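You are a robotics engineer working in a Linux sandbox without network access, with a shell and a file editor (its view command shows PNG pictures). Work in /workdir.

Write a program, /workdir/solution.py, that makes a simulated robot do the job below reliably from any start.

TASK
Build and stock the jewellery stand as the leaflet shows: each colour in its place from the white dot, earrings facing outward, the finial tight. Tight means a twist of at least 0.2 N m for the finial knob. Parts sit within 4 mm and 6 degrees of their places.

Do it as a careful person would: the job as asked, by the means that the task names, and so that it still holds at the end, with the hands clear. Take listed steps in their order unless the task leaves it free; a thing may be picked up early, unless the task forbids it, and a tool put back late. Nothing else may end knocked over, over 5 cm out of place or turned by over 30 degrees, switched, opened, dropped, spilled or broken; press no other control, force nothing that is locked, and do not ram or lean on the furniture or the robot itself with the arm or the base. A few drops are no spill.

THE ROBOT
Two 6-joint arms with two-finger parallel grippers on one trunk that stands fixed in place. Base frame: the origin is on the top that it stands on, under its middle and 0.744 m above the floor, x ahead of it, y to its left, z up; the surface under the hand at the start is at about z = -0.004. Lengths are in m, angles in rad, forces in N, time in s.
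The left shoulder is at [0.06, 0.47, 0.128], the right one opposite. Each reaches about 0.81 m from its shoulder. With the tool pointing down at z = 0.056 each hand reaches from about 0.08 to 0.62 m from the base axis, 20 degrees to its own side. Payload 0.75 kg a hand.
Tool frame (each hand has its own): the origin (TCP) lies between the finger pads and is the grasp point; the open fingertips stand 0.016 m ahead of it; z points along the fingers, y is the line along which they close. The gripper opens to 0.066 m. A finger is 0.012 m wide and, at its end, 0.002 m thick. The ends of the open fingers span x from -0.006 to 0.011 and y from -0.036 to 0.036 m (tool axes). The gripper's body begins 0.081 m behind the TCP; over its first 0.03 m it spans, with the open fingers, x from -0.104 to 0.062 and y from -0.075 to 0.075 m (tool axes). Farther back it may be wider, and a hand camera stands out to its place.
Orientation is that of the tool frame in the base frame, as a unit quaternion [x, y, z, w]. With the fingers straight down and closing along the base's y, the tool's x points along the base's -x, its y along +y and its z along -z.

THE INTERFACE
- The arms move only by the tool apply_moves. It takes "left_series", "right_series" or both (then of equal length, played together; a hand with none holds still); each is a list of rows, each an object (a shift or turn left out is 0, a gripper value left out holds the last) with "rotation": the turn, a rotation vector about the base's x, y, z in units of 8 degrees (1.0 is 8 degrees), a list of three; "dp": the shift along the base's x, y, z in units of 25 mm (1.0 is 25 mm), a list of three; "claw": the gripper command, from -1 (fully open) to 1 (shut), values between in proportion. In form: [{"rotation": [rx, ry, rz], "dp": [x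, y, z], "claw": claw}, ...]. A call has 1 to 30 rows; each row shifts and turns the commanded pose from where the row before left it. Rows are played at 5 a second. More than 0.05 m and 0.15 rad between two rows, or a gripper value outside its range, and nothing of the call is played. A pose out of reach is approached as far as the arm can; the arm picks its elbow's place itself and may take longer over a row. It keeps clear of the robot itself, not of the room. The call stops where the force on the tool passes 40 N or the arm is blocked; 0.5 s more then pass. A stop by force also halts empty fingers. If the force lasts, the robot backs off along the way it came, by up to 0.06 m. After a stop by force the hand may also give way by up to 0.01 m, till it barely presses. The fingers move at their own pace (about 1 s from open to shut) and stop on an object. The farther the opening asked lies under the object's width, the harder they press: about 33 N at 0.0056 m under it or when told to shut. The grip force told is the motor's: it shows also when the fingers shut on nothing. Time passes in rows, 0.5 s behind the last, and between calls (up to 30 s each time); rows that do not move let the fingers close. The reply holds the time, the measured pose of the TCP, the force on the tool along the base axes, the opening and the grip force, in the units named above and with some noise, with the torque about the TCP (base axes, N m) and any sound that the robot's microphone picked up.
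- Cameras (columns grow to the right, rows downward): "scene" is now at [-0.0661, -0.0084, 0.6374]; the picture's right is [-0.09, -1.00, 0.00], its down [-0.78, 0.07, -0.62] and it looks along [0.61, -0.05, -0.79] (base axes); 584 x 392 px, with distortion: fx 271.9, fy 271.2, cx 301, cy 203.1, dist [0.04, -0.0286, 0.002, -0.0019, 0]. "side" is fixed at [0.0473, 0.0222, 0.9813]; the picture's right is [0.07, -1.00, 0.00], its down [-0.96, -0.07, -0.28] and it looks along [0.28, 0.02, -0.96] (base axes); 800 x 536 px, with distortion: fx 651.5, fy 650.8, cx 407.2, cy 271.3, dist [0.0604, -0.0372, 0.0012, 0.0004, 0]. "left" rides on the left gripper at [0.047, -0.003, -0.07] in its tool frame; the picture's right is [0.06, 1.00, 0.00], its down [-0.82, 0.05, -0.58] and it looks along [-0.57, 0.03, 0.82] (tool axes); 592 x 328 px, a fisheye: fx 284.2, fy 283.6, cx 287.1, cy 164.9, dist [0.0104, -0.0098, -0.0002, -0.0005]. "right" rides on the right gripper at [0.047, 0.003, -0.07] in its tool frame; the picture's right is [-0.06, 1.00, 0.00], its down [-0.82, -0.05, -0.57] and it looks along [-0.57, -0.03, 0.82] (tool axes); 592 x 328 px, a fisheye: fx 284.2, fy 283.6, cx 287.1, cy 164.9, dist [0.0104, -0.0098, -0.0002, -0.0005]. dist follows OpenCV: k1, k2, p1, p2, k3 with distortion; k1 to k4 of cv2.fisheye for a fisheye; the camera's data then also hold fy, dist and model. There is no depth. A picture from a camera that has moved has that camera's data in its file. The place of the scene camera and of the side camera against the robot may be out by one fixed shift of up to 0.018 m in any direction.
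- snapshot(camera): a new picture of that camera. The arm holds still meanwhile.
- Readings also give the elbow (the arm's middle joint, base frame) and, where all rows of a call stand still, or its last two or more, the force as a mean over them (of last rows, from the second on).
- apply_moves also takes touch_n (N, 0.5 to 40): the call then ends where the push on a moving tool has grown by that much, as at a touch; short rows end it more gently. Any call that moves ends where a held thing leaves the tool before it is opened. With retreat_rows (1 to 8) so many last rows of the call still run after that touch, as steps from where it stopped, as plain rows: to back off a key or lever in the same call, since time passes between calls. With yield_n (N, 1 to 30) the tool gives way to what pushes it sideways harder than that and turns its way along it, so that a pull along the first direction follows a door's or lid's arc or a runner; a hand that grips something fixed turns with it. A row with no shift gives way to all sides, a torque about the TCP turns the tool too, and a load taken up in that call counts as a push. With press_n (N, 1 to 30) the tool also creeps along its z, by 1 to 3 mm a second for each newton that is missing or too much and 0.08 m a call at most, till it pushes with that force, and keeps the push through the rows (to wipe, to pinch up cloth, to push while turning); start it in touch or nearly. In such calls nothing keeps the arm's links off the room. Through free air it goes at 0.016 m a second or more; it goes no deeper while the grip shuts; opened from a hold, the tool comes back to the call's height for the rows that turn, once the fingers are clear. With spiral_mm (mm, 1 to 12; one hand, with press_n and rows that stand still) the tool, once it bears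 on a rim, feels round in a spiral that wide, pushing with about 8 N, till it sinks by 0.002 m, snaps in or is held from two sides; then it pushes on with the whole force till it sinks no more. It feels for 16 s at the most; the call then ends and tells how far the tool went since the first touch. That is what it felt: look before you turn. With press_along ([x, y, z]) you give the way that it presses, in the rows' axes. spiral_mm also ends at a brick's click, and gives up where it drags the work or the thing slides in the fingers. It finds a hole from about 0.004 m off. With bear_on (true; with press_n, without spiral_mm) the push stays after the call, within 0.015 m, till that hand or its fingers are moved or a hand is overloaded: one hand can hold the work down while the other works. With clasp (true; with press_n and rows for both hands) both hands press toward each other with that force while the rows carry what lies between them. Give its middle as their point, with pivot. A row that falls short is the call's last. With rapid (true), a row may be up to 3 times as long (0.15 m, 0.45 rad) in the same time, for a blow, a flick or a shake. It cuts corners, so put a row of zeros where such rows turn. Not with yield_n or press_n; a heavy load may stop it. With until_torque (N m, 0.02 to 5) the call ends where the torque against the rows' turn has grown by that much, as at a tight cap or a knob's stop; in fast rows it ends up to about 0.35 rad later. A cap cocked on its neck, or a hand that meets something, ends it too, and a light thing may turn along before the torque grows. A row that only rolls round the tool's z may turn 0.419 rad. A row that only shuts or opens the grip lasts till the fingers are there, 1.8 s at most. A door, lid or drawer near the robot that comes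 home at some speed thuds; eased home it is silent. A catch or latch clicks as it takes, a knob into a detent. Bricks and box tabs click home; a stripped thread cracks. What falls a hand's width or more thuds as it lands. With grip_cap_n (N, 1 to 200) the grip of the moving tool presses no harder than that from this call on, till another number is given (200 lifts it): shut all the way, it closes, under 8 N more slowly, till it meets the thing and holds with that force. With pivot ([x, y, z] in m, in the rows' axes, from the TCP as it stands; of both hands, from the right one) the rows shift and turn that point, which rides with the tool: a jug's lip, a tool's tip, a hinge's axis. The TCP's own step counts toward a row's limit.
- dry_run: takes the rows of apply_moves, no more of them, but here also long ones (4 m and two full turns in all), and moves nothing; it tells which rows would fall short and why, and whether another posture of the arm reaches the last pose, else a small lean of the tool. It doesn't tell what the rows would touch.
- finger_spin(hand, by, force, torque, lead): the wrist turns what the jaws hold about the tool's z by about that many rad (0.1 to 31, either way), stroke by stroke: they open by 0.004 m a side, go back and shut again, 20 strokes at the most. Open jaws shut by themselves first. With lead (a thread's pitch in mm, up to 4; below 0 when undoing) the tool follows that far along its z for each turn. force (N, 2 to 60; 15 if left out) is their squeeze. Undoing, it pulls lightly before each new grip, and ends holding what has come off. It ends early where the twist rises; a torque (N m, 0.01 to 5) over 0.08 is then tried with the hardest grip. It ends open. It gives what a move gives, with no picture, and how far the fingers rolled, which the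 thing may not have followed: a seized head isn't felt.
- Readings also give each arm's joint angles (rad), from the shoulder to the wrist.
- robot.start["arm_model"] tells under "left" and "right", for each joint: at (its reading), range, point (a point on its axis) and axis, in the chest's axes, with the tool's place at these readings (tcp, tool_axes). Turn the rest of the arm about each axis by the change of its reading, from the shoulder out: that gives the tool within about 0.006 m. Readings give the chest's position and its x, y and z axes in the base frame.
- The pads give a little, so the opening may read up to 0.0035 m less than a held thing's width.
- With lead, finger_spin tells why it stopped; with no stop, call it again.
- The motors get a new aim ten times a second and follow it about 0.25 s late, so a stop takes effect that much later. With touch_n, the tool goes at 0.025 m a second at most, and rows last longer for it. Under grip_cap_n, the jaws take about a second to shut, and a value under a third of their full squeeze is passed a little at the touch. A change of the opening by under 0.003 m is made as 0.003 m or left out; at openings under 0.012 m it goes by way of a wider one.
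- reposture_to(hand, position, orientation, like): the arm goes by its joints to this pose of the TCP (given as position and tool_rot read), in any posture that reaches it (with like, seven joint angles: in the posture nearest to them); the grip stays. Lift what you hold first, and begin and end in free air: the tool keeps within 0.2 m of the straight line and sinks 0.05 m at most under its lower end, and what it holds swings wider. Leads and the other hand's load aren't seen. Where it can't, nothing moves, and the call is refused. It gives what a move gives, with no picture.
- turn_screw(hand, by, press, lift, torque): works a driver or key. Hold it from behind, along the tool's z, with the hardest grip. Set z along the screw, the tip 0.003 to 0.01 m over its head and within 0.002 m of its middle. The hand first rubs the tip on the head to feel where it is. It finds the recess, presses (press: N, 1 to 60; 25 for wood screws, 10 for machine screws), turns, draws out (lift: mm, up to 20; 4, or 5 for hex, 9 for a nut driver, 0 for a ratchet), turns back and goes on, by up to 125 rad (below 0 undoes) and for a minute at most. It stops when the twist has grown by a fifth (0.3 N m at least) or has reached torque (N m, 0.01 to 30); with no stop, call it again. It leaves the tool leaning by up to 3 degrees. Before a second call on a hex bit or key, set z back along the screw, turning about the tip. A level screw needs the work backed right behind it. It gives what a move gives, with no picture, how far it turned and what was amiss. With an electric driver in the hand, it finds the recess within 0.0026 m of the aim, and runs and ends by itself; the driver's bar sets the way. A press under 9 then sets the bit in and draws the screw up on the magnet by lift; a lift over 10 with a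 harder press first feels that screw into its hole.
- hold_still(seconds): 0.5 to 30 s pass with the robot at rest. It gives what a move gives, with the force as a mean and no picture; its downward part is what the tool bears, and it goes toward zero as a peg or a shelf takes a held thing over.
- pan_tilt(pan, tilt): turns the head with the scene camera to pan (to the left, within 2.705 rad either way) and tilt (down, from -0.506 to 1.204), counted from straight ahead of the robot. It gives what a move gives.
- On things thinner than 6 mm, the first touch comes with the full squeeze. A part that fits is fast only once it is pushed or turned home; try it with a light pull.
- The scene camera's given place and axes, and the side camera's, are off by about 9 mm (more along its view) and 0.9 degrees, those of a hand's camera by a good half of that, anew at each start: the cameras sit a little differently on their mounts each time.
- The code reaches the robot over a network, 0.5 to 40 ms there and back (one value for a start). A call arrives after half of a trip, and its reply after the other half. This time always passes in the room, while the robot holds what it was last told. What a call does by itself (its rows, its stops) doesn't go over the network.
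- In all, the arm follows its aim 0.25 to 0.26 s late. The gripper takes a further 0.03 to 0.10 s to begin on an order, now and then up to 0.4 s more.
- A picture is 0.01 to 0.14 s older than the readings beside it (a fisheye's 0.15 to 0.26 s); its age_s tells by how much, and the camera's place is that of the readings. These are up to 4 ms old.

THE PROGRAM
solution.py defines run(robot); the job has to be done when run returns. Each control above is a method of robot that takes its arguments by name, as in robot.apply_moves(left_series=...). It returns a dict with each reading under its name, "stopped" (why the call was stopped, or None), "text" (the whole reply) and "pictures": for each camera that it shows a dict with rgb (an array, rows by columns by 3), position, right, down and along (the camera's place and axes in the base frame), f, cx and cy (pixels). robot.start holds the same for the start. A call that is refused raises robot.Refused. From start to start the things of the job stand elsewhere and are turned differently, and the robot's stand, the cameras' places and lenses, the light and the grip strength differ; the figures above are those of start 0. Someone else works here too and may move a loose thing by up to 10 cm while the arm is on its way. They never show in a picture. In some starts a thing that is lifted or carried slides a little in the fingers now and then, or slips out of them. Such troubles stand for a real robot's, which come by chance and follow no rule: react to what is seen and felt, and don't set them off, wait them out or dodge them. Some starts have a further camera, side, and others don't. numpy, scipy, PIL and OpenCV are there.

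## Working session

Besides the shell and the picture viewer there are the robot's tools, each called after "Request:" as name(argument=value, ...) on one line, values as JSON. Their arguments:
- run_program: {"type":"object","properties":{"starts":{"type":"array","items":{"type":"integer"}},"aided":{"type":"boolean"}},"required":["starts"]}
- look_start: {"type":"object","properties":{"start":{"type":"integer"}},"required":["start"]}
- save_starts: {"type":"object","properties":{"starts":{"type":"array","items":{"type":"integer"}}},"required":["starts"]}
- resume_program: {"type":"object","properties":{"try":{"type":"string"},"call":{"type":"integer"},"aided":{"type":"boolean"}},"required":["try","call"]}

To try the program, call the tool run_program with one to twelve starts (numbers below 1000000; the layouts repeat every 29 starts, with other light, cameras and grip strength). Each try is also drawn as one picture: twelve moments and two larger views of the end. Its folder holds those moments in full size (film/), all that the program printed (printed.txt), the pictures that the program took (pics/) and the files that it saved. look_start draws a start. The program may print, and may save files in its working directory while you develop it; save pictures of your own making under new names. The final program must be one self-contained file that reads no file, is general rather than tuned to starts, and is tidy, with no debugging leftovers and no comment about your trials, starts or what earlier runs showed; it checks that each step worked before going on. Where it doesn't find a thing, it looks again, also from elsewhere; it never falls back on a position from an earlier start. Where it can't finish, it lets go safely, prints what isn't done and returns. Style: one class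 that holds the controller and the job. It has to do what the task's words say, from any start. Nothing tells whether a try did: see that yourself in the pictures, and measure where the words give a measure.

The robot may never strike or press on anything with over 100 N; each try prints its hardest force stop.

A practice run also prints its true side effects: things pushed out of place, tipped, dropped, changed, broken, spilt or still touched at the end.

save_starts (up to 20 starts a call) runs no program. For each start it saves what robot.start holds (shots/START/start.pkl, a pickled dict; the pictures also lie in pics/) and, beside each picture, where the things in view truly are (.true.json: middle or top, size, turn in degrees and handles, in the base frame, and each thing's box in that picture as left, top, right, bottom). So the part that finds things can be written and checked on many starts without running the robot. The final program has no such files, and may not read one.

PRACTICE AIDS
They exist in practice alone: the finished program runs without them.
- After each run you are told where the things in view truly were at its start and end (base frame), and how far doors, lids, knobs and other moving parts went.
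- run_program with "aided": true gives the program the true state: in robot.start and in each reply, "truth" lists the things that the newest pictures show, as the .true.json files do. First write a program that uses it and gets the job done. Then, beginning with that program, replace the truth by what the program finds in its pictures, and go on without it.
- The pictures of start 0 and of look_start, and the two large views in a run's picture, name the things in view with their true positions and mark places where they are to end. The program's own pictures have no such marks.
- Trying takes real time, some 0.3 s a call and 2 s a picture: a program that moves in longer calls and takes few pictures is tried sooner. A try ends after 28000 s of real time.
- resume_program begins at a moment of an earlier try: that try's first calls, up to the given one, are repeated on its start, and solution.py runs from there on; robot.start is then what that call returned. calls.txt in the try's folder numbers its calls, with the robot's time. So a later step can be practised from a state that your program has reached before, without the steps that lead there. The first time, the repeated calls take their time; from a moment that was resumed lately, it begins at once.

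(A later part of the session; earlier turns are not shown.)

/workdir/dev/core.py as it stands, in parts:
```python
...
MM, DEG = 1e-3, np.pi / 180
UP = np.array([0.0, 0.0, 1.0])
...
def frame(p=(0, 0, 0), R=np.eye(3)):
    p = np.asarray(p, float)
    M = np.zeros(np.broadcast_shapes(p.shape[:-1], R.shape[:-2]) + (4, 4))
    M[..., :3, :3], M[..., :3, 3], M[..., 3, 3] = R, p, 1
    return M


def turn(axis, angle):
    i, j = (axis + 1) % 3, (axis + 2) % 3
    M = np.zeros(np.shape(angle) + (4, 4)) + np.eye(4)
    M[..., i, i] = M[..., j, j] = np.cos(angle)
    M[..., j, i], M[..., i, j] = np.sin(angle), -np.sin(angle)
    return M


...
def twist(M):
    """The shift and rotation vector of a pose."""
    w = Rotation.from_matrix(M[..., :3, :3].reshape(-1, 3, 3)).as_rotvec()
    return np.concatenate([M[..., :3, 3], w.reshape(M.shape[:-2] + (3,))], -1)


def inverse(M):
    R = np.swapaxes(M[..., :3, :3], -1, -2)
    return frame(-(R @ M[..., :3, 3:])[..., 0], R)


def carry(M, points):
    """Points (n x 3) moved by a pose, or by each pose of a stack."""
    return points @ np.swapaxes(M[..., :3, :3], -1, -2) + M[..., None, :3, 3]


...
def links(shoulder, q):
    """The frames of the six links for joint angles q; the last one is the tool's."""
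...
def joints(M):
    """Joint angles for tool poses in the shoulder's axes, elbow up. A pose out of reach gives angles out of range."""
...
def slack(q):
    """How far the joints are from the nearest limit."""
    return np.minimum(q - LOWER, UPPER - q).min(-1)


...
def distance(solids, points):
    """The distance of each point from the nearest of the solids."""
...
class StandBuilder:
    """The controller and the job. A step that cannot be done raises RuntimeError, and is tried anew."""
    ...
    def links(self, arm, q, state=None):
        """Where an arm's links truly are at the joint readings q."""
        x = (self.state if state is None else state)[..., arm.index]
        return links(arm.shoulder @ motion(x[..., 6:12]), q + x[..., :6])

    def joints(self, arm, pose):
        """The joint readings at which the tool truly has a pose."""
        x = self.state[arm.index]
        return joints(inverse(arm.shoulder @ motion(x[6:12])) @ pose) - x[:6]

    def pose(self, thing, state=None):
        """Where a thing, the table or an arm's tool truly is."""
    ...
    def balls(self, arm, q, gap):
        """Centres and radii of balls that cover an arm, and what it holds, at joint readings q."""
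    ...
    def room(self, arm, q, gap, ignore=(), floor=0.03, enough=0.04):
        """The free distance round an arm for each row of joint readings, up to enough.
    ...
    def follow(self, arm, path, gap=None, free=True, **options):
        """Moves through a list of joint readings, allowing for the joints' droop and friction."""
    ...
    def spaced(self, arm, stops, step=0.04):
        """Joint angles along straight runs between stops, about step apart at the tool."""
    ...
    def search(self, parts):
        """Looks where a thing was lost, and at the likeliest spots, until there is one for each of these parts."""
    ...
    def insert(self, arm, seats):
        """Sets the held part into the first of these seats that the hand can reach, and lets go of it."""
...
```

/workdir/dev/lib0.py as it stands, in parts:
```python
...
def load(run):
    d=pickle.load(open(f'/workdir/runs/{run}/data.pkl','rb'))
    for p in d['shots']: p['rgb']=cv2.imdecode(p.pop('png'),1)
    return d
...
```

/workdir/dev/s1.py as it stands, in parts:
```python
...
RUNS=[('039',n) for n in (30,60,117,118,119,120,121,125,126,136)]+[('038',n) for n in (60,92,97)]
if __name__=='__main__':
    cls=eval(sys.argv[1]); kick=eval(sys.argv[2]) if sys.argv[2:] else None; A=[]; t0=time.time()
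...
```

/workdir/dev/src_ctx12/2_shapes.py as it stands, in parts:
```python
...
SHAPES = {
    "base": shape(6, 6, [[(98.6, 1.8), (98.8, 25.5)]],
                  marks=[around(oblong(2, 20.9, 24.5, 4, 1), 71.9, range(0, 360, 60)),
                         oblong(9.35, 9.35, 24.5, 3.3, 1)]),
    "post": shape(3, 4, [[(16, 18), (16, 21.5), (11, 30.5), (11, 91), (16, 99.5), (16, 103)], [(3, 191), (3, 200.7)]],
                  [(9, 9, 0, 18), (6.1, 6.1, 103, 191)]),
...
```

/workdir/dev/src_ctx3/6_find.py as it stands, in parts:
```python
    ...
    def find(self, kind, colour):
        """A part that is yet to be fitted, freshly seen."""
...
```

Request:
run_program(starts=[227], aided=true)

```text
start 227: the program ran to its end; ended at 1866 s after 1059 calls; force stops 0; side effects: none; picture: runs/051_start227/film.png
truly, at the start (base frame, m): jewellery stand base middle [0.331, -0.072, 0.009], turned -95.0 degrees; stand post middle [0.448, -0.267, 0.094], turned 14.0 degrees; ring tier middle [0.391, 0.126, 0.026], turned 124.0 degrees; header sign middle [0.479, -0.157, 0.009], turned 79.0 degrees; ring cone middle [0.487, -0.342, 0.006], turned 79.0 degrees; resin ring middle [0.183, -0.179, 0.001], turned -25.0 degrees; ring cone middle [0.302, -0.275, 0.021], turned -141.0 degrees; resin ring middle [0.265, -0.485, 0.001], turned 106.0 degrees; ring cone middle [0.296, -0.203, 0.021], turned 151.0 degrees; resin ring middle [0.223, -0.257, 0.001], turned 80.0 degrees; ring cone middle [0.378, -0.444, 0.021], turned -125.0 degrees; resin ring middle [0.237, -0.433, 0.001], turned -65.0 degrees; drop earring card middle [0.26, 0.202, 0.03], turned -84.0 degrees; drop earring card middle [0.222, 0.127, 0.03], turned -84.0 degrees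; drop earring card middle [0.207, 0.266, 0.03], turned -84.0 degrees; drop earring card middle [0.268, 0.132, 0.03], turned -84.0 degrees
truly, at the end (base frame, m): jewellery stand base middle [0.328, -0.074, 0.009], turned -101.0 degrees; stand post middle [0.329, -0.074, 0.099], turned -10.0 degrees; ring tier middle [0.329, -0.074, 0.132], turned 170.0 degrees; header sign middle [0.329, -0.074, 0.175], turned 79.0 degrees; ring cone middle [0.353, -0.109, 0.128], turned -142.0 degrees; resin ring middle [0.305, -0.038, 0.124], turned 71.0 degrees; ring cone middle [0.294, -0.099, 0.128], turned 81.0 degrees; resin ring middle [0.294, -0.099, 0.124], turned 171.0 degrees; ring cone middle [0.305, -0.039, 0.128], turned 164.0 degrees; resin ring middle [0.354, -0.109, 0.124], turned -58.0 degrees; ring cone middle [0.364, -0.05, 0.128], turned -15.0 degrees; resin ring middle [0.364, -0.05, 0.124], turned 45.0 degrees; drop earring card middle [0.275, -0.028, 0.035], turned -131.0 degrees; drop earring card middle [0.262, -0.098, 0.035], turned -71.0 degrees; drop earring card middle [0.316, -0.144, 0.035], turned -11.0 degrees; drop earring card middle [0.382, -0.12, 0.035], turned 49.0 degrees
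red ring: it is not where it was seen; red ring: it cannot be found; fitted 18 cpu 128
```

```bash
cd /workdir; cat > solution.py <<'P'
def run(robot):
    s=robot.start
    print({k:v for k,v in s.items() if k.startswith('right')})
    rows=[{"dp":[0,0,-0.2]} for _ in range(8)]
    r=robot.dry_run(right_series=rows); print('DRY',r['text'] if isinstance(r,dict) else r)
    for k in range(3):
        r=robot.apply_moves(right_series=rows[:2]+[{}]*3)
        print([l for l in r['text'].split('\n') if not l.startswith(('left','chest','head'))], r['stopped'])
P
```

```text
(no output)
```

Request:
resume_program(try="050_start227", call=460)

```text
start 227: the program ran to its end; ended at 876 s after 4 calls; force stops 0; side effects: none; picture: runs/052_start227/film.png
truly, at the start (base frame, m): jewellery stand base middle [0.331, -0.072, 0.009], turned -95.0 degrees; stand post middle [0.448, -0.267, 0.094], turned 14.0 degrees; ring tier middle [0.391, 0.126, 0.026], turned 124.0 degrees; header sign middle [0.479, -0.157, 0.009], turned 79.0 degrees; ring cone middle [0.487, -0.342, 0.006], turned 79.0 degrees; resin ring middle [0.183, -0.179, 0.001], turned -25.0 degrees; ring cone middle [0.302, -0.275, 0.021], turned -141.0 degrees; resin ring middle [0.265, -0.485, 0.001], turned 106.0 degrees; ring cone middle [0.296, -0.203, 0.021], turned 151.0 degrees; resin ring middle [0.223, -0.257, 0.001], turned 80.0 degrees; ring cone middle [0.378, -0.444, 0.021], turned -125.0 degrees; resin ring middle [0.237, -0.433, 0.001], turned -65.0 degrees; drop earring card middle [0.26, 0.202, 0.03], turned -84.0 degrees; drop earring card middle [0.222, 0.127, 0.03], turned -84.0 degrees; drop earring card middle [0.207, 0.266, 0.03], turned -84.0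 degrees; drop earring card middle [0.268, 0.132, 0.03], turned -84.0 degrees
truly, at the end (base frame, m): jewellery stand base middle [0.33, -0.073, 0.009], turned -94.0 degrees; stand post middle [0.331, -0.073, 0.099], turned -5.0 degrees; ring tier middle [0.331, -0.073, 0.132], turned 175.0 degrees; header sign middle [0.479, -0.157, 0.009], turned 79.0 degrees; ring cone middle [0.221, -0.339, 0.006], turned -4.0 degrees; resin ring middle [0.183, -0.179, 0.001], turned -25.0 degrees; ring cone middle [0.302, -0.275, 0.021], turned -141.0 degrees; resin ring middle [0.265, -0.485, 0.001], turned 106.0 degrees; ring cone middle [0.296, -0.203, 0.021], turned 151.0 degrees; resin ring middle [0.223, -0.257, 0.001], turned 80.0 degrees; ring cone middle [0.378, -0.444, 0.021], turned -125.0 degrees; resin ring middle [0.237, -0.433, 0.001], turned -65.0 degrees; drop earring card middle [0.272, -0.033, 0.035], turned -124.0 degrees; drop earring card middle [0.267, -0.103, 0.035], turned -64.0 degrees; drop earring card middle [0.324, -0.144, 0.035], turned -5.0 degrees; drop earring card middle [0.388, -0.113, 0.035], turned 55.0 degrees
{'right_position': [0.2191, -0.346, 0.0564], 'right_tool_rot': [0.694, -0.625, -0.271, -0.234], 'right_wrist_force': [1.2, -1.1, 2.2], 'right_moment': [0.11, 0.07, 0.06], 'right_opening': 0.027, 'right_gripper_force': 0.1, 'right_joint angles': [-0.045, -0.258, 0.0, 2.693, 0.857, 1.056, -2.295], 'right_elbow': [0.041, -0.4689, 0.4331]}
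DRY right hand would fall short: row 4, 5, 6, 7, 8 (row 4: the arm would meet the robot's body; short by 0.005 m and 0.0 rad; no clear posture reaches the last pose from here; it does with the tool turned by [-0.192, 0.122, 0.122] rad about the base axes)
['time: 874.2', 'right_position: [0.2185, -0.3463, 0.0462]', 'right_tool_rot: [0.693, -0.625, -0.275, -0.232]', 'right_wrist_force: [1.9, 0.1, 2.7]', 'right_mean force: [0.88, 0.15, 2.88]', 'right_moment: [0.01, 0.09, 0.1]', 'right_opening: 0.027', 'right_gripper_force: 0.2', 'right_joint angles: [-0.052, -0.206, 0.0, 2.704, 0.88, 1.028, -2.349]', 'right_elbow: [0.0572, -0.47, 0.4339]', "right joints allow a turn about the tool's z of: [2.094, 0.0]"] None
['time: 875.1', 'right_position: [0.2189, -0.3465, 0.0417]', 'right_tool_rot: [0.693, -0.624, -0.275, -0.233]', 'right_wrist_force: [1.4, 0.3, 3.6]', 'right_moment: [0.09, 0.09, 0.11]', 'right_opening: 0.027', 'right_gripper_force: 0.1', 'right_joint angles: [-0.054, -0.185, 0.0, 2.707, 0.89, 1.012, -2.374]', 'right_elbow: [0.0626, -0.47, 0.4338]', "right hand out of reach, approached as far as the arm can: row 2 (row 2: the arm would meet the robot's body; short by 0.005 m and 0.0 rad)", "right joints allow a turn about the tool's z of: [2.094, 0.0]"] None
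['time: 875.8', 'right_position: [0.2189, -0.3465, 0.0417]', 'right_tool_rot: [0.693, -0.624, -0.275, -0.233]', 'right_wrist_force: [1.5, 0.6, 3.3]', 'right_moment: [0.03, 0.07, 0.09]', 'right_opening: 0.027', 'right_gripper_force: 0.0', 'right_joint angles: [-0.054, -0.185, 0.0, 2.707, 0.89, 1.012, -2.374]', 'right_elbow: [0.0626, -0.47, 0.4338]', "right hand out of reach, approached as far as the arm can: row 1 (row 1: the arm would meet the robot's body; short by 0.005 m and 0.0 rad)", "right joints allow a turn about the tool's z of: [2.094, 0.0]"] None
```

```bash
cd /workdir; cd dev; sed -n 75,150p src/1_geom.py; sed -n 1,112p src/4_est.py; sed -n 1,30p src/2_shapes.py; sed -n 66,76p src/2_shapes.py
```

```text
# The arm: waist, shoulder, elbow, forearm roll, wrist pitch and wrist roll.

JOINTS = [0, 1, 3, 4, 5, 6]
UPPER_ARM, CRANK, FOREARM, HAND = 0.30594, 0.1974, 0.3, 0.1998
LOWER = np.array([-1.9, -1.3, 0.5, -2.7, 0.2, -2.95])
UPPER = np.array([1.9, 1.17, 2.95, 2.7, 2.12, 2.95])
WEIGHTS = (0, 0, 8, 8.3, 0, 3.2)
GIVE = np.array([0, 3.4, 1.7, 12, 8, 0]) * 1e-3
FRICTION_LAG = np.array([2.5, 15.5, 7.5, 2, 3.5, 3]) * 1e-3
WIDEST = 0.066
PAD = np.array([4, 0, 10.5]) * MM
HEAD = np.array([-0.1, 0, 0.6])
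PARKED = np.array([-0.1, -0.55, 1.7, 0, 1.8, 0])
SHOWING = np.array([1.15, -0.15, 1.35, 0, 1.9, 0])
OFFERING = np.array([1.15, -0.35, 1.95, 0, 0.35, 0])

# Balls (x, y, z, radius in mm) that cover a shut finger and the rest of the hand.
FINGER_BALLS = np.array([[1, 1.2, 13.5, 2], [7.5, 1.2, 13.5, 2], [-1, 3, 6, 3], [8, 3, 6, 3], [-3, 5.5, -3, 5],
                         [8, 6, -3, 5], [-6, 9, -15, 7], [9, 9, -15, 7], [-10, 13, -30, 10], [9, 13, -30, 10],
                         [-16, 16, -50, 14], [13, 16, -50, 14], [-18, 16, -70, 15], [10, 16, -70, 15]]) * MM
HAND_BALLS = np.array([[0, -55, -103, 27], [0, -20, -103, 27], [0, 20, -103, 27], [0, 55, -103, 27],
                       [50, 0, -79, 14], [40, 0, -100, 15], [-80, 0, -103, 30], [-45, 0, -125, 22],
                       [0, 0, -140, 40], [0, 0, -195, 55]]) * MM


def links(shoulder, q):
    """The frames of the six links for joint angles q; the last one is the tool's."""
    q = np.moveaxis(np.asarray(q, float), -1, 0)
    waist = shoulder @ turn(2, q[0])
    upper = waist @ turn(1, q[1] + CRANK)
    fore = upper @ frame(UP * UPPER_ARM) @ turn(1, q[2] - CRANK)
    wrist = fore @ frame(UP * FOREARM) @ turn(2, q[3])
    hand = wrist @ turn(1, q[4])
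    return [waist, upper, fore, wrist, hand, hand @ frame(UP * HAND) @ turn(2, q[5])]


def joints(M):
    """Joint angles for tool poses in the shoulder's axes, elbow up. A pose out of reach gives angles out of range."""
    wrist = M[..., :3, 3] - HAND * M[..., :3, 2]
    d, waist = norm(wrist), heading(wrist)
    slope = np.arccos(wrist[..., 2] / d)
    spare = UPPER_ARM ** 2 - FOREARM ** 2
    upper = slope - np.arccos(np.clip((d * d + spare) / (2 * UPPER_ARM * d), -1, 1)) - CRANK
    fore = slope + np.arccos(np.clip((d * d - spare) / (2 * FOREARM * d), -1, 1))
    R = turn(1, -fore) @ turn(2, -waist) @ M
    roll = np.arctan2(R[..., 2, 1], -R[..., 2, 0])
    return np.stack([waist, upper, fore - upper, heading(R[..., :3, 2]), lean(R), roll], -1)


def slack(q):
    """How far the joints are from the nearest limit."""
    return np.minimum(q - LOWER, UPPER - q).min(-1)


def droop(q):
    """How far the joints give way under the arm's weight."""
    frames = links(np.eye(4), q[..., None, :] + np.eye(7, 6, -1) * 1e-4)
    energy = sum(weight * M[..., 2, 3] for weight, M in zip(WEIGHTS, frames))
    return GIVE * (energy[..., :1] - energy[..., 1:]) / 1e-4


def approaches(tilts, ways=range(0, 360, 15)):
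    """Tool orientations: fingers down, turned several ways, and tilted about the closing line (degrees)."""
    return turn(2, np.array(ways) * DEG)[:, None] @ turn(1, np.pi + np.array(tilts) * DEG)


def swung(tool, centre, angles):
    """A tool pose turned clockwise about the upright through a point."""
    return frame(centre) @ turn(2, -np.asarray(angles)) @ frame(-centre) @ tool


def raised(tool, height):
    """A tool pose drawn back as nearly upward as the fingers' faces allow."""
    return frame(unit(UP - tool[..., :3, 1] * tool[..., 2:3, 1]) * height) @ tool
class StandBuilder:
    """The controller and the job. A step that cannot be done raises RuntimeError, and is tried anew."""

    def __init__(self, robot):
        self.robot, self.reading = robot, robot.start
        self.rng, self.task, self.setbacks, self.tight = np.random.default_rng(0), None, 0, False
        self.clear()

    # What is known: the filter and what the cameras tell it.

    def clear(self):
        """Begins with no knowledge but that of the robot's own build."""
        self.state, self.covariance = np.zeros(0), np.zeros((0, 0))
        self.size = self.new_states([0.035])
        self.state[self.size] = 0.97
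        self.table = Record(parent=None, index=self.new_states([0.008]))
        self.head = Record(parent=None, index=self.new_states([0.01] * 6 + [1 * DEG] * 3))
        self.arms = [self.new_arm(name) for name in ("left", "right")]
        self.things, self.active = [], None
        self.cells = np.array([cell for cell in table_grid(0.01) if 0.08 < norm(cell) < 0.78])
        self.suspicion, self.hints, self.decoys, self.lost = np.zeros(len(self.cells)), [], [], None
        self.new_thing("trunk", self.table, frame(), [0] * 6)
        self.new_thing("neck", self.table, turn(1, -11 * DEG), [0] * 6)
        for arm in self.arms:
            self.new_thing("pedestal", self.table, frame(arm.shoulder[:3, 3] * [1, 1, 0]), [0] * 6)

    def new_states(self, sigma):
        index = len(self.state) + np.arange(len(sigma))
        self.state = np.pad(self.state, (0, len(sigma)))
        self.covariance = np.pad(self.covariance, (0, len(sigma)))
        self.covariance[index, index] = np.square(sigma)
        return index

    def new_arm(self, name):
        """An arm; its states are the joints' offsets, its own mount and its camera's mount."""
        model = self.robot.start["arm_model"][name]
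        mirror = np.sign(model["axis"][0][2])
        sigma = np.repeat([1 * DEG, 2.2 * DEG, 4 * MM, 0.5 * DEG, 4 * MM, 8 * MM, 0.5 * DEG], [3, 3, 3, 3, 2, 1, 3])
        arm = Record(name=name, parent=None, index=self.new_states(sigma), held=None, unsure=1,
                     signs=np.array([mirror, 1, 1, mirror, 1, mirror]), q=None, mount=None,
                     shoulder=frame(np.add(model["point"][1], self.reading["chest position"])))
        self.read(arm)
        arm.command, arm.waits = arm.q - droop(arm.q), PARKED * arm.signs
        return arm

    def read(self, arm):
        """Takes over the newest readings; the tool's position refines the coarser joint angles."""
        q = np.array(self.reading[arm.name + "_joint angles"])[JOINTS] * arm.signs
        tips = links(arm.shoulder, q + np.eye(7, 6, -1) * 1e-4)[-1][:, :3, 3]
        J = (tips[1:] - tips[0]) / 1e-4
        q += J @ np.linalg.solve(J.T @ J + 0.01 * np.eye(3), self.reading[arm.name + "_position"] - tips[0])
        if arm.q is not None:
            self.covariance[arm.index[:6], arm.index[:6]] += 0.001 ** 2 * abs(q - arm.q)
        arm.q = q
        arm.opening, arm.squeeze = self.reading[arm.name + "_opening"], self.reading[arm.name + "_gripper_force"]
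        arm.force = np.array(self.reading.get(arm.name + "_mean force", self.reading[arm.name + "_wrist_force"]))

    @property
    def scale(self):
        return self.state[self.size[0]]

    def links(self, arm, q, state=None):
        """Where an arm's links truly are at the joint readings q."""
        x = (self.state if state is None else state)[..., arm.index]
        return links(arm.shoulder @ motion(x[..., 6:12]), q + x[..., :6])

    def joints(self, arm, pose):
        """The joint readings at which the tool truly has a pose."""
        x = self.state[arm.index]
        return joints(inverse(arm.shoulder @ motion(x[6:12])) @ pose) - x[:6]

    def pose(self, thing, state=None):
        """Where a thing, the table or an arm's tool truly is."""
        x = (self.state if state is None else state)[..., thing.index]
        if thing is self.table:
            return frame(x * UP)
        if thing.parent is None:
            return self.links(thing, thing.q, state)[-1]
        return self.pose(thing.parent, state) @ thing.pivot @ motion(x) @ thing.offset

    def eye(self, view, state=None):
        """Where the camera of a view truly was."""
        x = (self.state if state is None else state)[..., view.owner.index]
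        if view.owner is self.head:
            return frame(x[..., :3]) @ view.mount @ motion(x[..., 3:])
        return self.links(view.owner, view.q, state)[-1] @ view.mount @ motion(x[..., 12:18])

    def attach(self, thing, parent, pose, sigma, pivot=None):
        """From now on the thing rides on parent; it is at pose, give or take sigma (mm, degrees) about pivot."""
        pivot = frame(pose[:3, 3]) if pivot is None else pivot
        thing.parent, thing.pivot, thing.offset = parent, inverse(self.pose(parent)) @ pivot, inverse(pivot) @ pose
        self.state[thing.index] = self.covariance[thing.index] = self.covariance[:, thing.index] = 0
        self.doubt(thing, sigma)

    def doubt(self, thing, sigma):
        self.covariance[thing.index, thing.index] += (np.array(sigma) * np.repeat([MM, DEG], 3)) ** 2

    def new_thing(self, kind, parent, pose, sigma):
        thing = Record(kind=kind, form=RESTS[kind][0][0], index=self.new_states([0] * 6), colour=None,
                       evidence=0, seat=None, fitted=None, fallen=False)
        self.attach(thing, parent, pose, sigma)
        self.things.append(thing)
        return thing

    def discard(self, thing):
        self.things = [t for t in self.things if t is not thing]

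    def snap(self, arm=None):
        """A new view from an arm's camera, or else from the head's."""
        name = arm.name if arm else "scene"
        picture = self.robot.snapshot(camera=name)["pictures"][name]
        view = make_view(picture)
# Shapes, in mm at nominal size, standing on z = 0. A solid is a box (1, half x, half y, z0, z1) or a
# frustum (0, r0, r1, z0, z1). An edge sample is (point, tangent, polarity, length); polarity 1 marks
# the rim of a darker patch and -1 that of a lighter one.

def line(a, b, step, polarity=0):
    a, b = np.array(a, float), np.array(b, float)
    n = int(np.ceil(norm(b - a) / step))
    t = (np.arange(n)[:, None] + 0.75) / (n + 0.5)
    return np.c_[a + (b - a) * t, np.tile(np.r_[unit(b - a), polarity, norm(b - a) / n], (n, 1))]


def circle(r, z, step, polarity=0):
    n = max(10, int(2 * np.pi * r / step))
    a, one = (np.arange(n) + 0.5) * 2 * np.pi / n, np.ones(n)
    return np.c_[r * np.cos(a), r * np.sin(a), z * one, -np.sin(a), np.cos(a), 0 * one,
                 polarity * one, 2 * np.pi * r / n * one]


def oblong(x, y, z, step, polarity=0):
    corners = [(-x, -y, z), (x, -y, z), (x, y, z), (-x, y, z)]
    return np.vstack([line(corners[k - 1], corners[k], step, polarity) for k in range(4)])


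def placed(M, edges):
    return np.c_[carry(M, edges[:, :3]), edges[:, 3:6] @ M[:3, :3].T, edges[:, 6:]]


def around(edges, radius, angles):
    """Copies of edges, set out at a radius in several directions."""
    return np.vstack([placed(turn(2, angle * DEG) @ frame((radius, 0, 0)), edges) for angle in angles])
                  marks=[line((x, -1.5, z), (x, 1.5, z), 2) for x in (-20, 20) for z in (0, 60)] * 2),
    "finial": shape(2, 24, [[(9.8, 0), (9.8, 9.6), (8.5, 12), (13.4, 14.7), (13.4, 23.6), (4, 31.2)]]),
    "rack": shape(5, 2, boxes=[RACK_BOX], marks=[line((x - 20, y, 65), (x + 20, y, 65), 5) for x, y in RACK_GRID]),
    "block": shape(5, 2, boxes=[(82, 50, 0, 23.6)]),
    "trunk": shape(50, 24, [[(62, 0), (62, 20), (50, 20), (50, 70)]]),
    "neck": shape(50, 24, [[(28, 0), (28, 380)]]),
    "pedestal": shape(50, 4, [[(70, 0), (70, 160)]], [(105, 105, 0, 50)]),
}
RING_RIM, RING_HOLE = (circle(r, 10, 3)[:, :3] * MM for r in (10.2, 8.9))
DOT = around(circle(3, 26.5, 2), 88.9, [270])[:, :3] * MM
RACK_SLOTS = frame(np.array([(x, y, 5) for x, y in RACK_GRID]) * MM)
```

```bash
cd /workdir; cat > dev/sol_guard.py <<'P'
import os; os.environ['OPENBLAS_NUM_THREADS']='1'
import sys,pickle,time; sys.path.insert(0,'/workdir/dev')
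from core import *
def run(robot):
    b=StandBuilder(robot); rng=np.random.default_rng(0); out=[]; t0=time.time()
    for arm in b.arms: b.follow(arm,b.spaced(arm,[arm.q,arm.waits]),0.03)
    while len(out)<700 and time.time()-t0<420:
        arm=b.arms[len(out)%5>0]; s=arm.shoulder[:3,3]
        p=np.array([rng.uniform(-.05,.45),np.sign(s[1])*rng.uniform(-.15,.6),rng.choice([.015,.03,.06,.16],p=[.5,.3,.1,.1])])
        tool=frame(p)@turn(2,rng.uniform(0,6.3))@turn(0,rng.normal()*.2)@turn(1,np.pi+rng.uniform(-1.4,1.4))
        q=np.array([b.joints(arm,frame(UP*h)@tool) for h in np.linspace(.12,0,17)])
        if slack(q).min()<.01 or abs(np.diff(q,axis=0)).max()>.2: continue
        r=b.room(arm,q,.03,floor=-.007).min()
        if r<0: continue
        b.state[b.table.index]=0; T=b.things
        c,rad=b.balls(arm,q[-1],.03); near=min((distance(t.form.solids,carry(inverse(b.pose(t)),c[:-3]))-rad[:-3]).min() for t in T)
        if near>.06 and rng.random()>.05: continue
        path=np.vstack([np.linspace(arm.command,q[0],15)[:-1],q]); P=links(arm.shoulder,path)[-1]
        sh,tu=np.diff(P[:,:3,3],axis=0),twist(P[1:]@inverse(P[:-1]))[:,3:]
        rows=[{"dp":list(a/.025),"rotation":list(t/(8*DEG))} for a,t in zip(sh,tu)]
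        try: x=robot.dry_run(**{arm.name+'_series':rows}); x=x['text'] if isinstance(x,dict) else x
        except robot.Refused as e: x='REFUSED %s'%e
        out.append((arm.name,path[1:],near,x))
    pickle.dump((out,[a.shoulder for a in b.arms]),open('guard.pkl','wb')); print(len(out),time.time()-t0)
P
cp dev/sol_guard.py solution.py
```

```text
(no output)
```

Request:
run_program(starts=[227], aided=true)

```text
start 227: the program ran to its end; ended at 26 s after 702 calls; force stops 0; side effects: none; picture: runs/053_start227/film.png
truly, at the start (base frame, m): jewellery stand base middle [0.331, -0.072, 0.009], turned -95.0 degrees; stand post middle [0.448, -0.267, 0.094], turned 14.0 degrees; ring tier middle [0.391, 0.126, 0.026], turned 124.0 degrees; header sign middle [0.479, -0.157, 0.009], turned 79.0 degrees; ring cone middle [0.487, -0.342, 0.006], turned 79.0 degrees; resin ring middle [0.183, -0.179, 0.001], turned -25.0 degrees; ring cone middle [0.302, -0.275, 0.021], turned -141.0 degrees; resin ring middle [0.265, -0.485, 0.001], turned 106.0 degrees; ring cone middle [0.296, -0.203, 0.021], turned 151.0 degrees; resin ring middle [0.223, -0.257, 0.001], turned 80.0 degrees; ring cone middle [0.378, -0.444, 0.021], turned -125.0 degrees; resin ring middle [0.237, -0.433, 0.001], turned -65.0 degrees; drop earring card middle [0.26, 0.202, 0.03], turned -84.0 degrees; drop earring card middle [0.222, 0.127, 0.03], turned -84.0 degrees; drop earring card middle [0.207, 0.266, 0.03], turned -84.0 degrees; drop earring card middle [0.268, 0.132, 0.03], turned -84.0 degrees
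truly, at the end (base frame, m): jewellery stand base middle [0.331, -0.072, 0.009], turned -95.0 degrees; stand post middle [0.448, -0.267, 0.094], turned 14.0 degrees; ring tier middle [0.391, 0.126, 0.026], turned 124.0 degrees; header sign middle [0.479, -0.157, 0.009], turned 79.0 degrees; ring cone middle [0.487, -0.342, 0.006], turned 79.0 degrees; resin ring middle [0.183, -0.179, 0.001], turned -25.0 degrees; ring cone middle [0.302, -0.275, 0.021], turned -141.0 degrees; resin ring middle [0.265, -0.485, 0.001], turned 106.0 degrees; ring cone middle [0.296, -0.203, 0.021], turned 151.0 degrees; resin ring middle [0.223, -0.257, 0.001], turned 80.0 degrees; ring cone middle [0.378, -0.444, 0.021], turned -125.0 degrees; resin ring middle [0.237, -0.433, 0.001], turned -65.0 degrees; drop earring card middle [0.26, 0.202, 0.03], turned -84.0 degrees; drop earring card middle [0.222, 0.127, 0.03], turned -84.0 degrees; drop earring card middle [0.207, 0.266, 0.03], turned -84.0 degrees; drop earring card middle [0.268, 0.132, 0.03], turned -84.0 degrees
700 85.81501793861389
```

```bash
cd /workdir; cp dev/final_v3.py solution.py; cd dev; cat > gd.py <<'P'
import pickle,re,collections,sys
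from core import *
np.set_printoptions(precision=3,suppress=True,linewidth=200)
out,S=pickle.load(open('../runs/%s_start227/guard.pkl'%(sys.argv[1] if len(sys.argv)>1 else '053'),'rb'))
def first(x):
    m=re.search(r'fall short: row (\d+)',x); return int(m.group(1))-1 if m else None
if __name__=='__main__':
    print(collections.Counter(re.sub(r'[-\d., ]{2,}',' N ',x)[:110] for *_,x in out).most_common(12))
    near=np.array([o[2] for o in out]); bad=np.array([first(o[3]) is not None for o in out])
    for a in np.arange(0,.07,.01): k=(near>=a)&(near<a+.01 if a<.06 else True); print('%.2f'%a,k.sum(),bad[k].sum())
    for n,p,ne,x in [o for o in out if first(o[3]) is not None][:30]:
        k=first(x); M=links(S[n=='right'],p[k])[-1]; print(n[0],k,'%.3f'%ne,M[:3,3],M[:3,2],p[k],x[x.find('(')+8:][:34])
P
python gd.py
```

```text
[('every row is in reach', 637), ("right hand would fall short: row N (row N : the arm would meet the robot's body; short by N m and N rad; no cl", 54), ("left hand would fall short: row N (row N : the arm would meet the robot's body; short by N m and N rad; no cle", 9)]
0.00 93 31
0.01 99 11
0.02 106 3
0.03 85 0
0.04 106 0
0.05 97 0
0.06 84 0
0.07 77 0
r 27 0.007 [ 0.227 -0.457  0.045] [ 0.146 -0.765 -0.627] [ 0.877  0.005  2.597 -0.678  1.283 -0.519]  the arm would meet the robot's bo
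r 29 0.007 [ 0.233 -0.596  0.03 ] [ 0.382 -0.06  -0.922] [-0.865 -0.399  2.762  0.521  0.53   2.375]  the arm would meet the robot's bo
r 25 0.002 [0.069 0.106 0.06 ] [-0.254  0.718 -0.648] [1.434 0.486 1.71  1.216 0.382 1.687]  the arm would meet the robot's bo
r 29 -0.002 [ 0.222 -0.521  0.03 ] [ 0.216  0.749 -0.627] [-1.037  0.108  2.543  0.637  1.265  0.289]  the arm would meet the robot's bo
r 27 0.002 [-0.014  0.127  0.045] [-0.672  0.389 -0.63 ] [ 1.455  0.774  1.244  1.023  0.988 -1.603]  the arm would meet the robot's bo
r 27 -0.003 [ 0.198 -0.334  0.045] [ 0.619  0.081 -0.781] [ 1.454 -0.465  2.869 -0.973  0.822  1.45 ]  the arm would meet the robot's bo
r 26 -0.003 [ 0.221 -0.432  0.052] [ 0.378 -0.394 -0.838] [ 0.939 -0.441  2.764 -0.672  1.043 -0.203]  the arm would meet the robot's bo
r 25 0.006 [ 0.219 -0.435  0.045] [ 0.039  0.64  -0.767] [-0.551 -0.223  2.697  0.671  1.142  0.391]  the arm would meet the robot's bo
r 28 0.006 [ 0.268 -0.323  0.037] [ 0.43   0.144 -0.891] [ 0.767 -0.323  2.697 -0.541  0.387 -2.268]  the arm would meet the robot's bo
l 25 0.005 [0.21  0.497 0.06 ] [ 0.054 -0.492 -0.869] [ 0.733 -0.324  2.615 -0.444  1.207  2.1  ]  the arm would meet the robot's bo
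r 25 -0.000 [ 0.174 -0.502  0.09 ] [-0.332  0.481 -0.811] [-0.617 -0.255  2.475  0.202  1.518  0.516]  the arm would meet the robot's bo
r 29 -0.001 [0.047 0.092 0.03 ] [-0.419  0.427 -0.801] [1.424 0.613 1.477 0.745 0.78  2.083]  the arm would meet the robot's bo
r 27 0.006 [ 0.204 -0.436  0.045] [-0.12   0.406 -0.906] [-0.271 -0.345  2.667  0.416  1.099 -2.558]  the arm would meet the robot's bo
r 26 0.006 [ 0.198 -0.489  0.053] [-0.283  0.374 -0.883] [-0.448 -0.208  2.53   0.226  1.267  0.675]  the arm would meet the robot's bo
l 27 0.006 [0.208 0.525 0.045] [ 0.025 -0.01  -1.   ] [ 0.377 -0.493  2.691 -0.023  0.925  2.452]  the arm would meet the robot's bo
r 25 0.007 [ 0.059 -0.323  0.06 ] [ 0.072 -0.02  -0.997] [ 1.669 -0.543  2.663 -0.08   1.05  -0.927]  the arm would meet the robot's bo
r 24 -0.001 [ 0.1   -0.368  0.098] [-0.937 -0.111 -0.332] [ 0.499  0.131  2.447  0.366  1.758 -2.799]  the arm would meet the robot's bo
r 23 0.001 [ 0.051 -0.599  0.075] [-0.123  0.307 -0.944] [-1.491 -0.396  2.547 -0.102  1.315  2.473]  the arm would meet the robot's bo
r 27 0.016 [-0.049 -0.278  0.045] [-0.705  0.121 -0.698] [ 1.382 -0.185  2.737  1.062  0.96  -2.789]  the arm would meet the robot's bo
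r 25 0.001 [ 0.086 -0.587  0.09 ] [ 0.016  0.778 -0.629] [-1.486  0.003  2.354  0.082  1.673  0.405]  the arm would meet the robot's bo
r 25 0.006 [ 0.253 -0.345  0.09 ] [ 0.225  0.76  -0.61 ] [-0.18  -0.383  2.762  1.143  1.047  1.151]  the arm would meet the robot's bo
l 27 0.025 [-0.004  0.28   0.03 ] [-0.676 -0.088 -0.732] [-1.179 -0.099  2.693 -0.892  1.008 -0.798]  the arm would meet the robot's bo
r 28 0.002 [ 0.101 -0.046  0.022] [ 0.345  0.301 -0.889] [ 1.647  0.281  2.016 -0.651  0.651 -1.531]  the arm would meet the robot's bo
r 25 -0.000 [ 0.139 -0.573  0.09 ] [-0.549  0.595 -0.587] [-0.867  0.074  2.298 -0.033  1.713 -0.24 ]  the arm would meet the robot's bo
r 26 0.005 [ 0.091 -0.245  0.053] [ 0.148  0.5   -0.853] [ 1.562 -0.546  2.814 -0.408  0.371 -2.096]  the arm would meet the robot's bo
r 25 0.017 [-0.047 -0.295  0.045] [-0.597  0.006 -0.802] [ 1.501 -0.267  2.7    0.826  0.944  0.733]  the arm would meet the robot's bo
l 29 0.013 [0.283 0.476 0.06 ] [ 0.653  0.708 -0.271] [-0.969  0.197  2.79   1.308  1.334 -2.859]  the arm would meet the robot's bo
r 28 0.007 [ 0.228 -0.447  0.038] [ 0.183 -0.765 -0.618] [ 0.93   0.053  2.59  -0.686  1.265  2.533]  the arm would meet the robot's bo
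r 27 0.018 [ 0.138 -0.303  0.045] [ 0.455  0.153 -0.877] [ 1.665 -0.478  2.787 -0.682  0.835  0.128]  the arm would meet the robot's bo
r 26 0.017 [ 0.26  -0.51   0.052] [ 0.426  0.547 -0.72 ] [-0.913 -0.182  2.666  0.862  1.087 -2.694]  the arm would meet the robot's bo
```

```bash
cd /workdir/dev; grep -n "def distance" -A14 src/*.py | cut -d- -f3-; grep -n "^def shape" -A22 src/2_shapes.py | cut -d- -f2-; cat > gd2.py <<'P'
from gd import *
from scipy.optimize import differential_evolution
def balls(n,q,gap=.03):
    _,upper,fore,_,_,tool=links(S[n=='right'],q); f=FINGER_BALLS+[0,gap/2,0,0]; h=np.vstack([f,f*[1,-1,1,1],HAND_BALLS]); al=np.outer([.05,.11,.17,.23,.29],UP)
    return np.concatenate([carry(tool,h[:,:3]),carry(fore,al)],-2),np.r_[h[:,3],[.06]*5]
C=[];L=[]
for n,p,ne,x in out:
    k=first(x)
    if k is None: C.append(balls(n,p[-1])[0]); L.append(0)
    else: C+=[balls(n,p[k])[0],balls(n,p[k-1])[0]]; L+=[1,0]
C.append(balls('right',np.array([.054,-.16,2.71,-.9,1,2.39]))[0]); L.append(1)
C=np.array(C); L=np.array(L)>0; R=balls(n,p[-1])[1]
def d(kind,M,sol=None): return distance(SHAPES[kind].solids if sol is None else sol,carry(inverse(M),C))-R
PED=[frame(s[:3,3]*[1,1,0]) for s in S]
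if __name__=='__main__':
    D=np.array([np.minimum(*[d('pedestal',M,SHAPES['pedestal'].solids[i:i+1]) for M in PED]) for i in range(len(SHAPES['pedestal'].solids))]+[d('trunk',frame()),d('neck',turn(1,-11*DEG))])
    print(SHAPES['pedestal'].solids,S[1][:3,3])
    for i in np.flatnonzero(L):
        t,b=np.unravel_index(D[:,i].argmin(),D[:,i].shape); c=C[i,b].copy()
        if t<2: c[0]-=.06; c[1]=abs(c[1])-.47
        print(t,b,'%.0f'%(D[t,i,b]*1e3),(c*1e3).round(),end=' | ')
P
python gd2.py
```

```text
src/2_shapes.py:153:def distance(solids, points):
    """The distance of each point from the nearest of the solids."""
    x, y, z = np.moveaxis(points, -1, 0)
    r, best = np.hypot(x, y), np.inf
    for is_box, a, b, z0, z1 in solids:
        level = np.clip(z, z0, z1)
        if is_box:
            aside = np.hypot(np.maximum(abs(x) - a, 0), np.maximum(abs(y) - b, 0))
        else:
            aside = np.maximum(r - a - (b - a) * (level - z0) / (z1 - z0), 0)
        best = np.minimum(best, aside ** 2 + (z - level) ** 2)
    return np.sqrt(best)
33:def shape(step, folds, turned=(), boxes=(), marks=(), crease=0.3):
    """A shape that looks the same in so many turns about its z; 24 stands for a round one."""
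    solids, edges, flanks = [(1, *box) for box in boxes], list(marks), [np.zeros((0, 8))]
    for x, y, z0, z1 in boxes:
        edges += [oblong(x, y, z, step) for z in (z0, z1)]
        edges += [line((a, b, z0), (a, b, z1), step) for a in (-x, x) for b in (-y, y)]
    for profile in turned:
        slopes = np.r_[0, heading(np.diff(profile, axis=0)), np.pi]
        edges += [circle(r, z, step) for (r, z), bend in zip(profile, np.diff(slopes)) if bend > 0.5]
        for (r0, z0), (r1, z1) in zip(profile, profile[1:]):
            if z1 > z0:
                solids.append((0, r0, r1, z0, z1))
                flanks.append(line((r0, 0, z0), (r1, 0, z1), step))
    solids, metres = np.array(solids) * [1, MM, MM, MM, MM], [MM, MM, MM, 1, 1, 1, 1, MM]
    reach = np.where(solids[:, 0], norm(solids[:, 1:3]), solids[:, 1:3].max(1))
    return Record(solids=solids, edges=np.vstack(edges) * metres, flanks=np.vstack(flanks) * metres,
                  folds=folds, crease=crease, height=solids[:, 4].max(), radius=reach.max())


RACK_BOX, RACK_GRID = (105, 42.3, 0, 19), [(x, y) for x in (-72.4, 0, 72.4) for y in (-24, 24)]
SHAPES = {
    "base": shape(6, 6, [[(98.6, 1.8), (98.8, 25.5)]],
                  marks=[around(oblong(2, 20.9, 24.5, 4, 1), 71.9, range(0, 360, 60)),
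[[1.    0.105 0.105 0.    0.05 ]
 [0.    0.07  0.07  0.    0.16 ]] [ 0.06  -0.47   0.128]
0 10 13 [126. -53.  66.] | 1 34 7 [70. 81. 96.] | 2 24 13 [55. 51. 82.] | 0 26 -2 [115. 108.  58.] | 3 31 7 [ 25.  42. 114.] | 1 42 6 [  13. -113.  208.] | 1 31 7 [ 72. -75. 118.] | 1 28 12 [102.  39. 115.] | 0 34 13 [  97. -106.   93.] | 1 28 13 [ 94.  56. 158.] | 1 15 25 [93. 26. 86.] | 2 24 -1 [46. 44. 67.] | 0 6 12 [122. -23.  59.] | 0 17 10 [118.  16.  53.] | 1 34 9 [108. -15. 148.] | 1 31 10 [ -35. -101.  162.] | 1 0 17 [ 29. -84.  94.] | 0 14 15 [  1. 114.  64.] | 0 31 29 [ -30. -127.  102.] | 0 0 26 [ 42. 109.  78.] | 0 34 23 [139.  -6.  91.] | 0 34 25 [  61. -160.   52.] | 2 26 5 [ 47. -48.  79.] | 0 14 28 [ 60. 107.  80.] | 1 42 24 [   1. -118.  229.] | 1 28 29 [ -38. -120.  121.] | 0 37 13 [  96. -132.  113.] | 0 25 11 [125. -57.  64.] | 0 11 26 [  36. -136.   75.] | 1 31 33 [108.  72. 116.] | 0 19 10 [119.  -3.  56.] | 1 23 32 [   2. -112.  124.] | 2 11 -0 [ 50. -40.  73.] | 1 28 11 [ -18. -106.  121.] | 0 9 5 [  37. -119.   56.] | 0 9 11 [  79. -124.   60.] | 0 8 14 [ 123. -113.   62.] | 0 21 5 [114. -62.  58.] | 3 37 9 [ -2. -84. 205.] | 1 32 -2 [-33. -75. 113.] | 1 31 0 [ 96.  14. 109.] | 1 28 25 [ -33. -118.  119.] | 0 21 17 [127. -73.  59.] | 0 34 21 [123.   8.  98.] | 2 34 8 [ 42. -78.  47.] | 1 31 10 [107.   8. 114.] | 0 23 7 [120. -96.  58.] | 0 0 32 [ -8. 111.  83.] | 1 31 9 [ 98.  41. 131.] | 0 31 19 [127. -40.  91.] | 0 24 4 [117.  87.  64.] | 1 23 3 [ 77. -31. 107.] | 0 34 26 [  39. -152.   80.] | 0 23 16 [130. -99.  59.] | 1 31 9 [105.  10. 116.] | 1 34 7 [ 72.  79. 102.] | 1 34 9 [ 64. -88. 100.] | 1 34 14 [  26. -110.  106.] | 1 28 6 [ 30. -91. 180.] | 1 32 9 [ 26. -89. 110.] | 0 25 5 [118. -77.  63.] | 0 34 2 [ 134. -117.   52.] | 1 34 -1 [ 20. -97. 109.]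 | 0 25 19 [134.  77.  66.] | 
```

```bash
cd /workdir/dev; cat > gd3.py <<'P'
from gd2 import *
def sol(rows): return np.array(rows,float)*[1,MM,MM,MM,MM]
CP=C.copy(); CP[...,0]-=.06; CP[...,1]=abs(CP[...,1])-.47
def ped(x): return (distance(sol([(1,x[0],x[0],0,x[1]),(0,x[2],x[4],0,x[3])]),CP)-R).min(1)
CN=carry(inverse(turn(1,-11*DEG)),C)
def tr(x): return (np.minimum(distance(sol([(0,x[0],x[0],0,x[1])]),C),distance(sol([(0,x[2],x[2],0,380)]),CN))-R).min(1)
p0,t0=ped([105,50,70,160,70]),tr([55,70,28]); isp=p0<t0
for f,k,B in ((ped,isp,[(100,130),(50,130),(60,130),(100,220),(40,130)]),(tr,~isp,[(55,90),(50,130),(28,50)])):
    def cost(x):
        v=f(x)[k]; return 8*(1/(1+np.exp(-np.clip(v[L[k]]/.001,-30,30)))).sum()+(1/(1+np.exp(np.clip(v[~L[k]]/.001,-30,30)))).sum()
    r=differential_evolution(cost,B,seed=0,maxiter=25,popsize=10); v=f(r.x)[k]
    print(r.x.round(),'blocked',L[k].sum(),'missed',np.sort(v[L[k]])[-6:],'clear',(~L[k]).sum(),'lost',(v[~L[k]]<0).sum(),np.sort(v[~L[k]])[:30:4])
print('227 case',p0[-1])
P
python gd3.py
```

```text
[100.  74. 121. 100. 114.] blocked 57 missed [-0.003 -0.003 -0.003 -0.002 -0.002 -0.002] clear 462 lost 79 [-0.03  -0.021 -0.017 -0.013 -0.01  -0.008 -0.007 -0.006]
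[61. 50. 45.] blocked 7 missed [-0.008 -0.005 -0.003 -0.003 -0.002 -0.002] clear 238 lost 25 [-0.017 -0.011 -0.007 -0.006 -0.004 -0.002 -0.001  0.002]
227 case 0.019101900911801244
```

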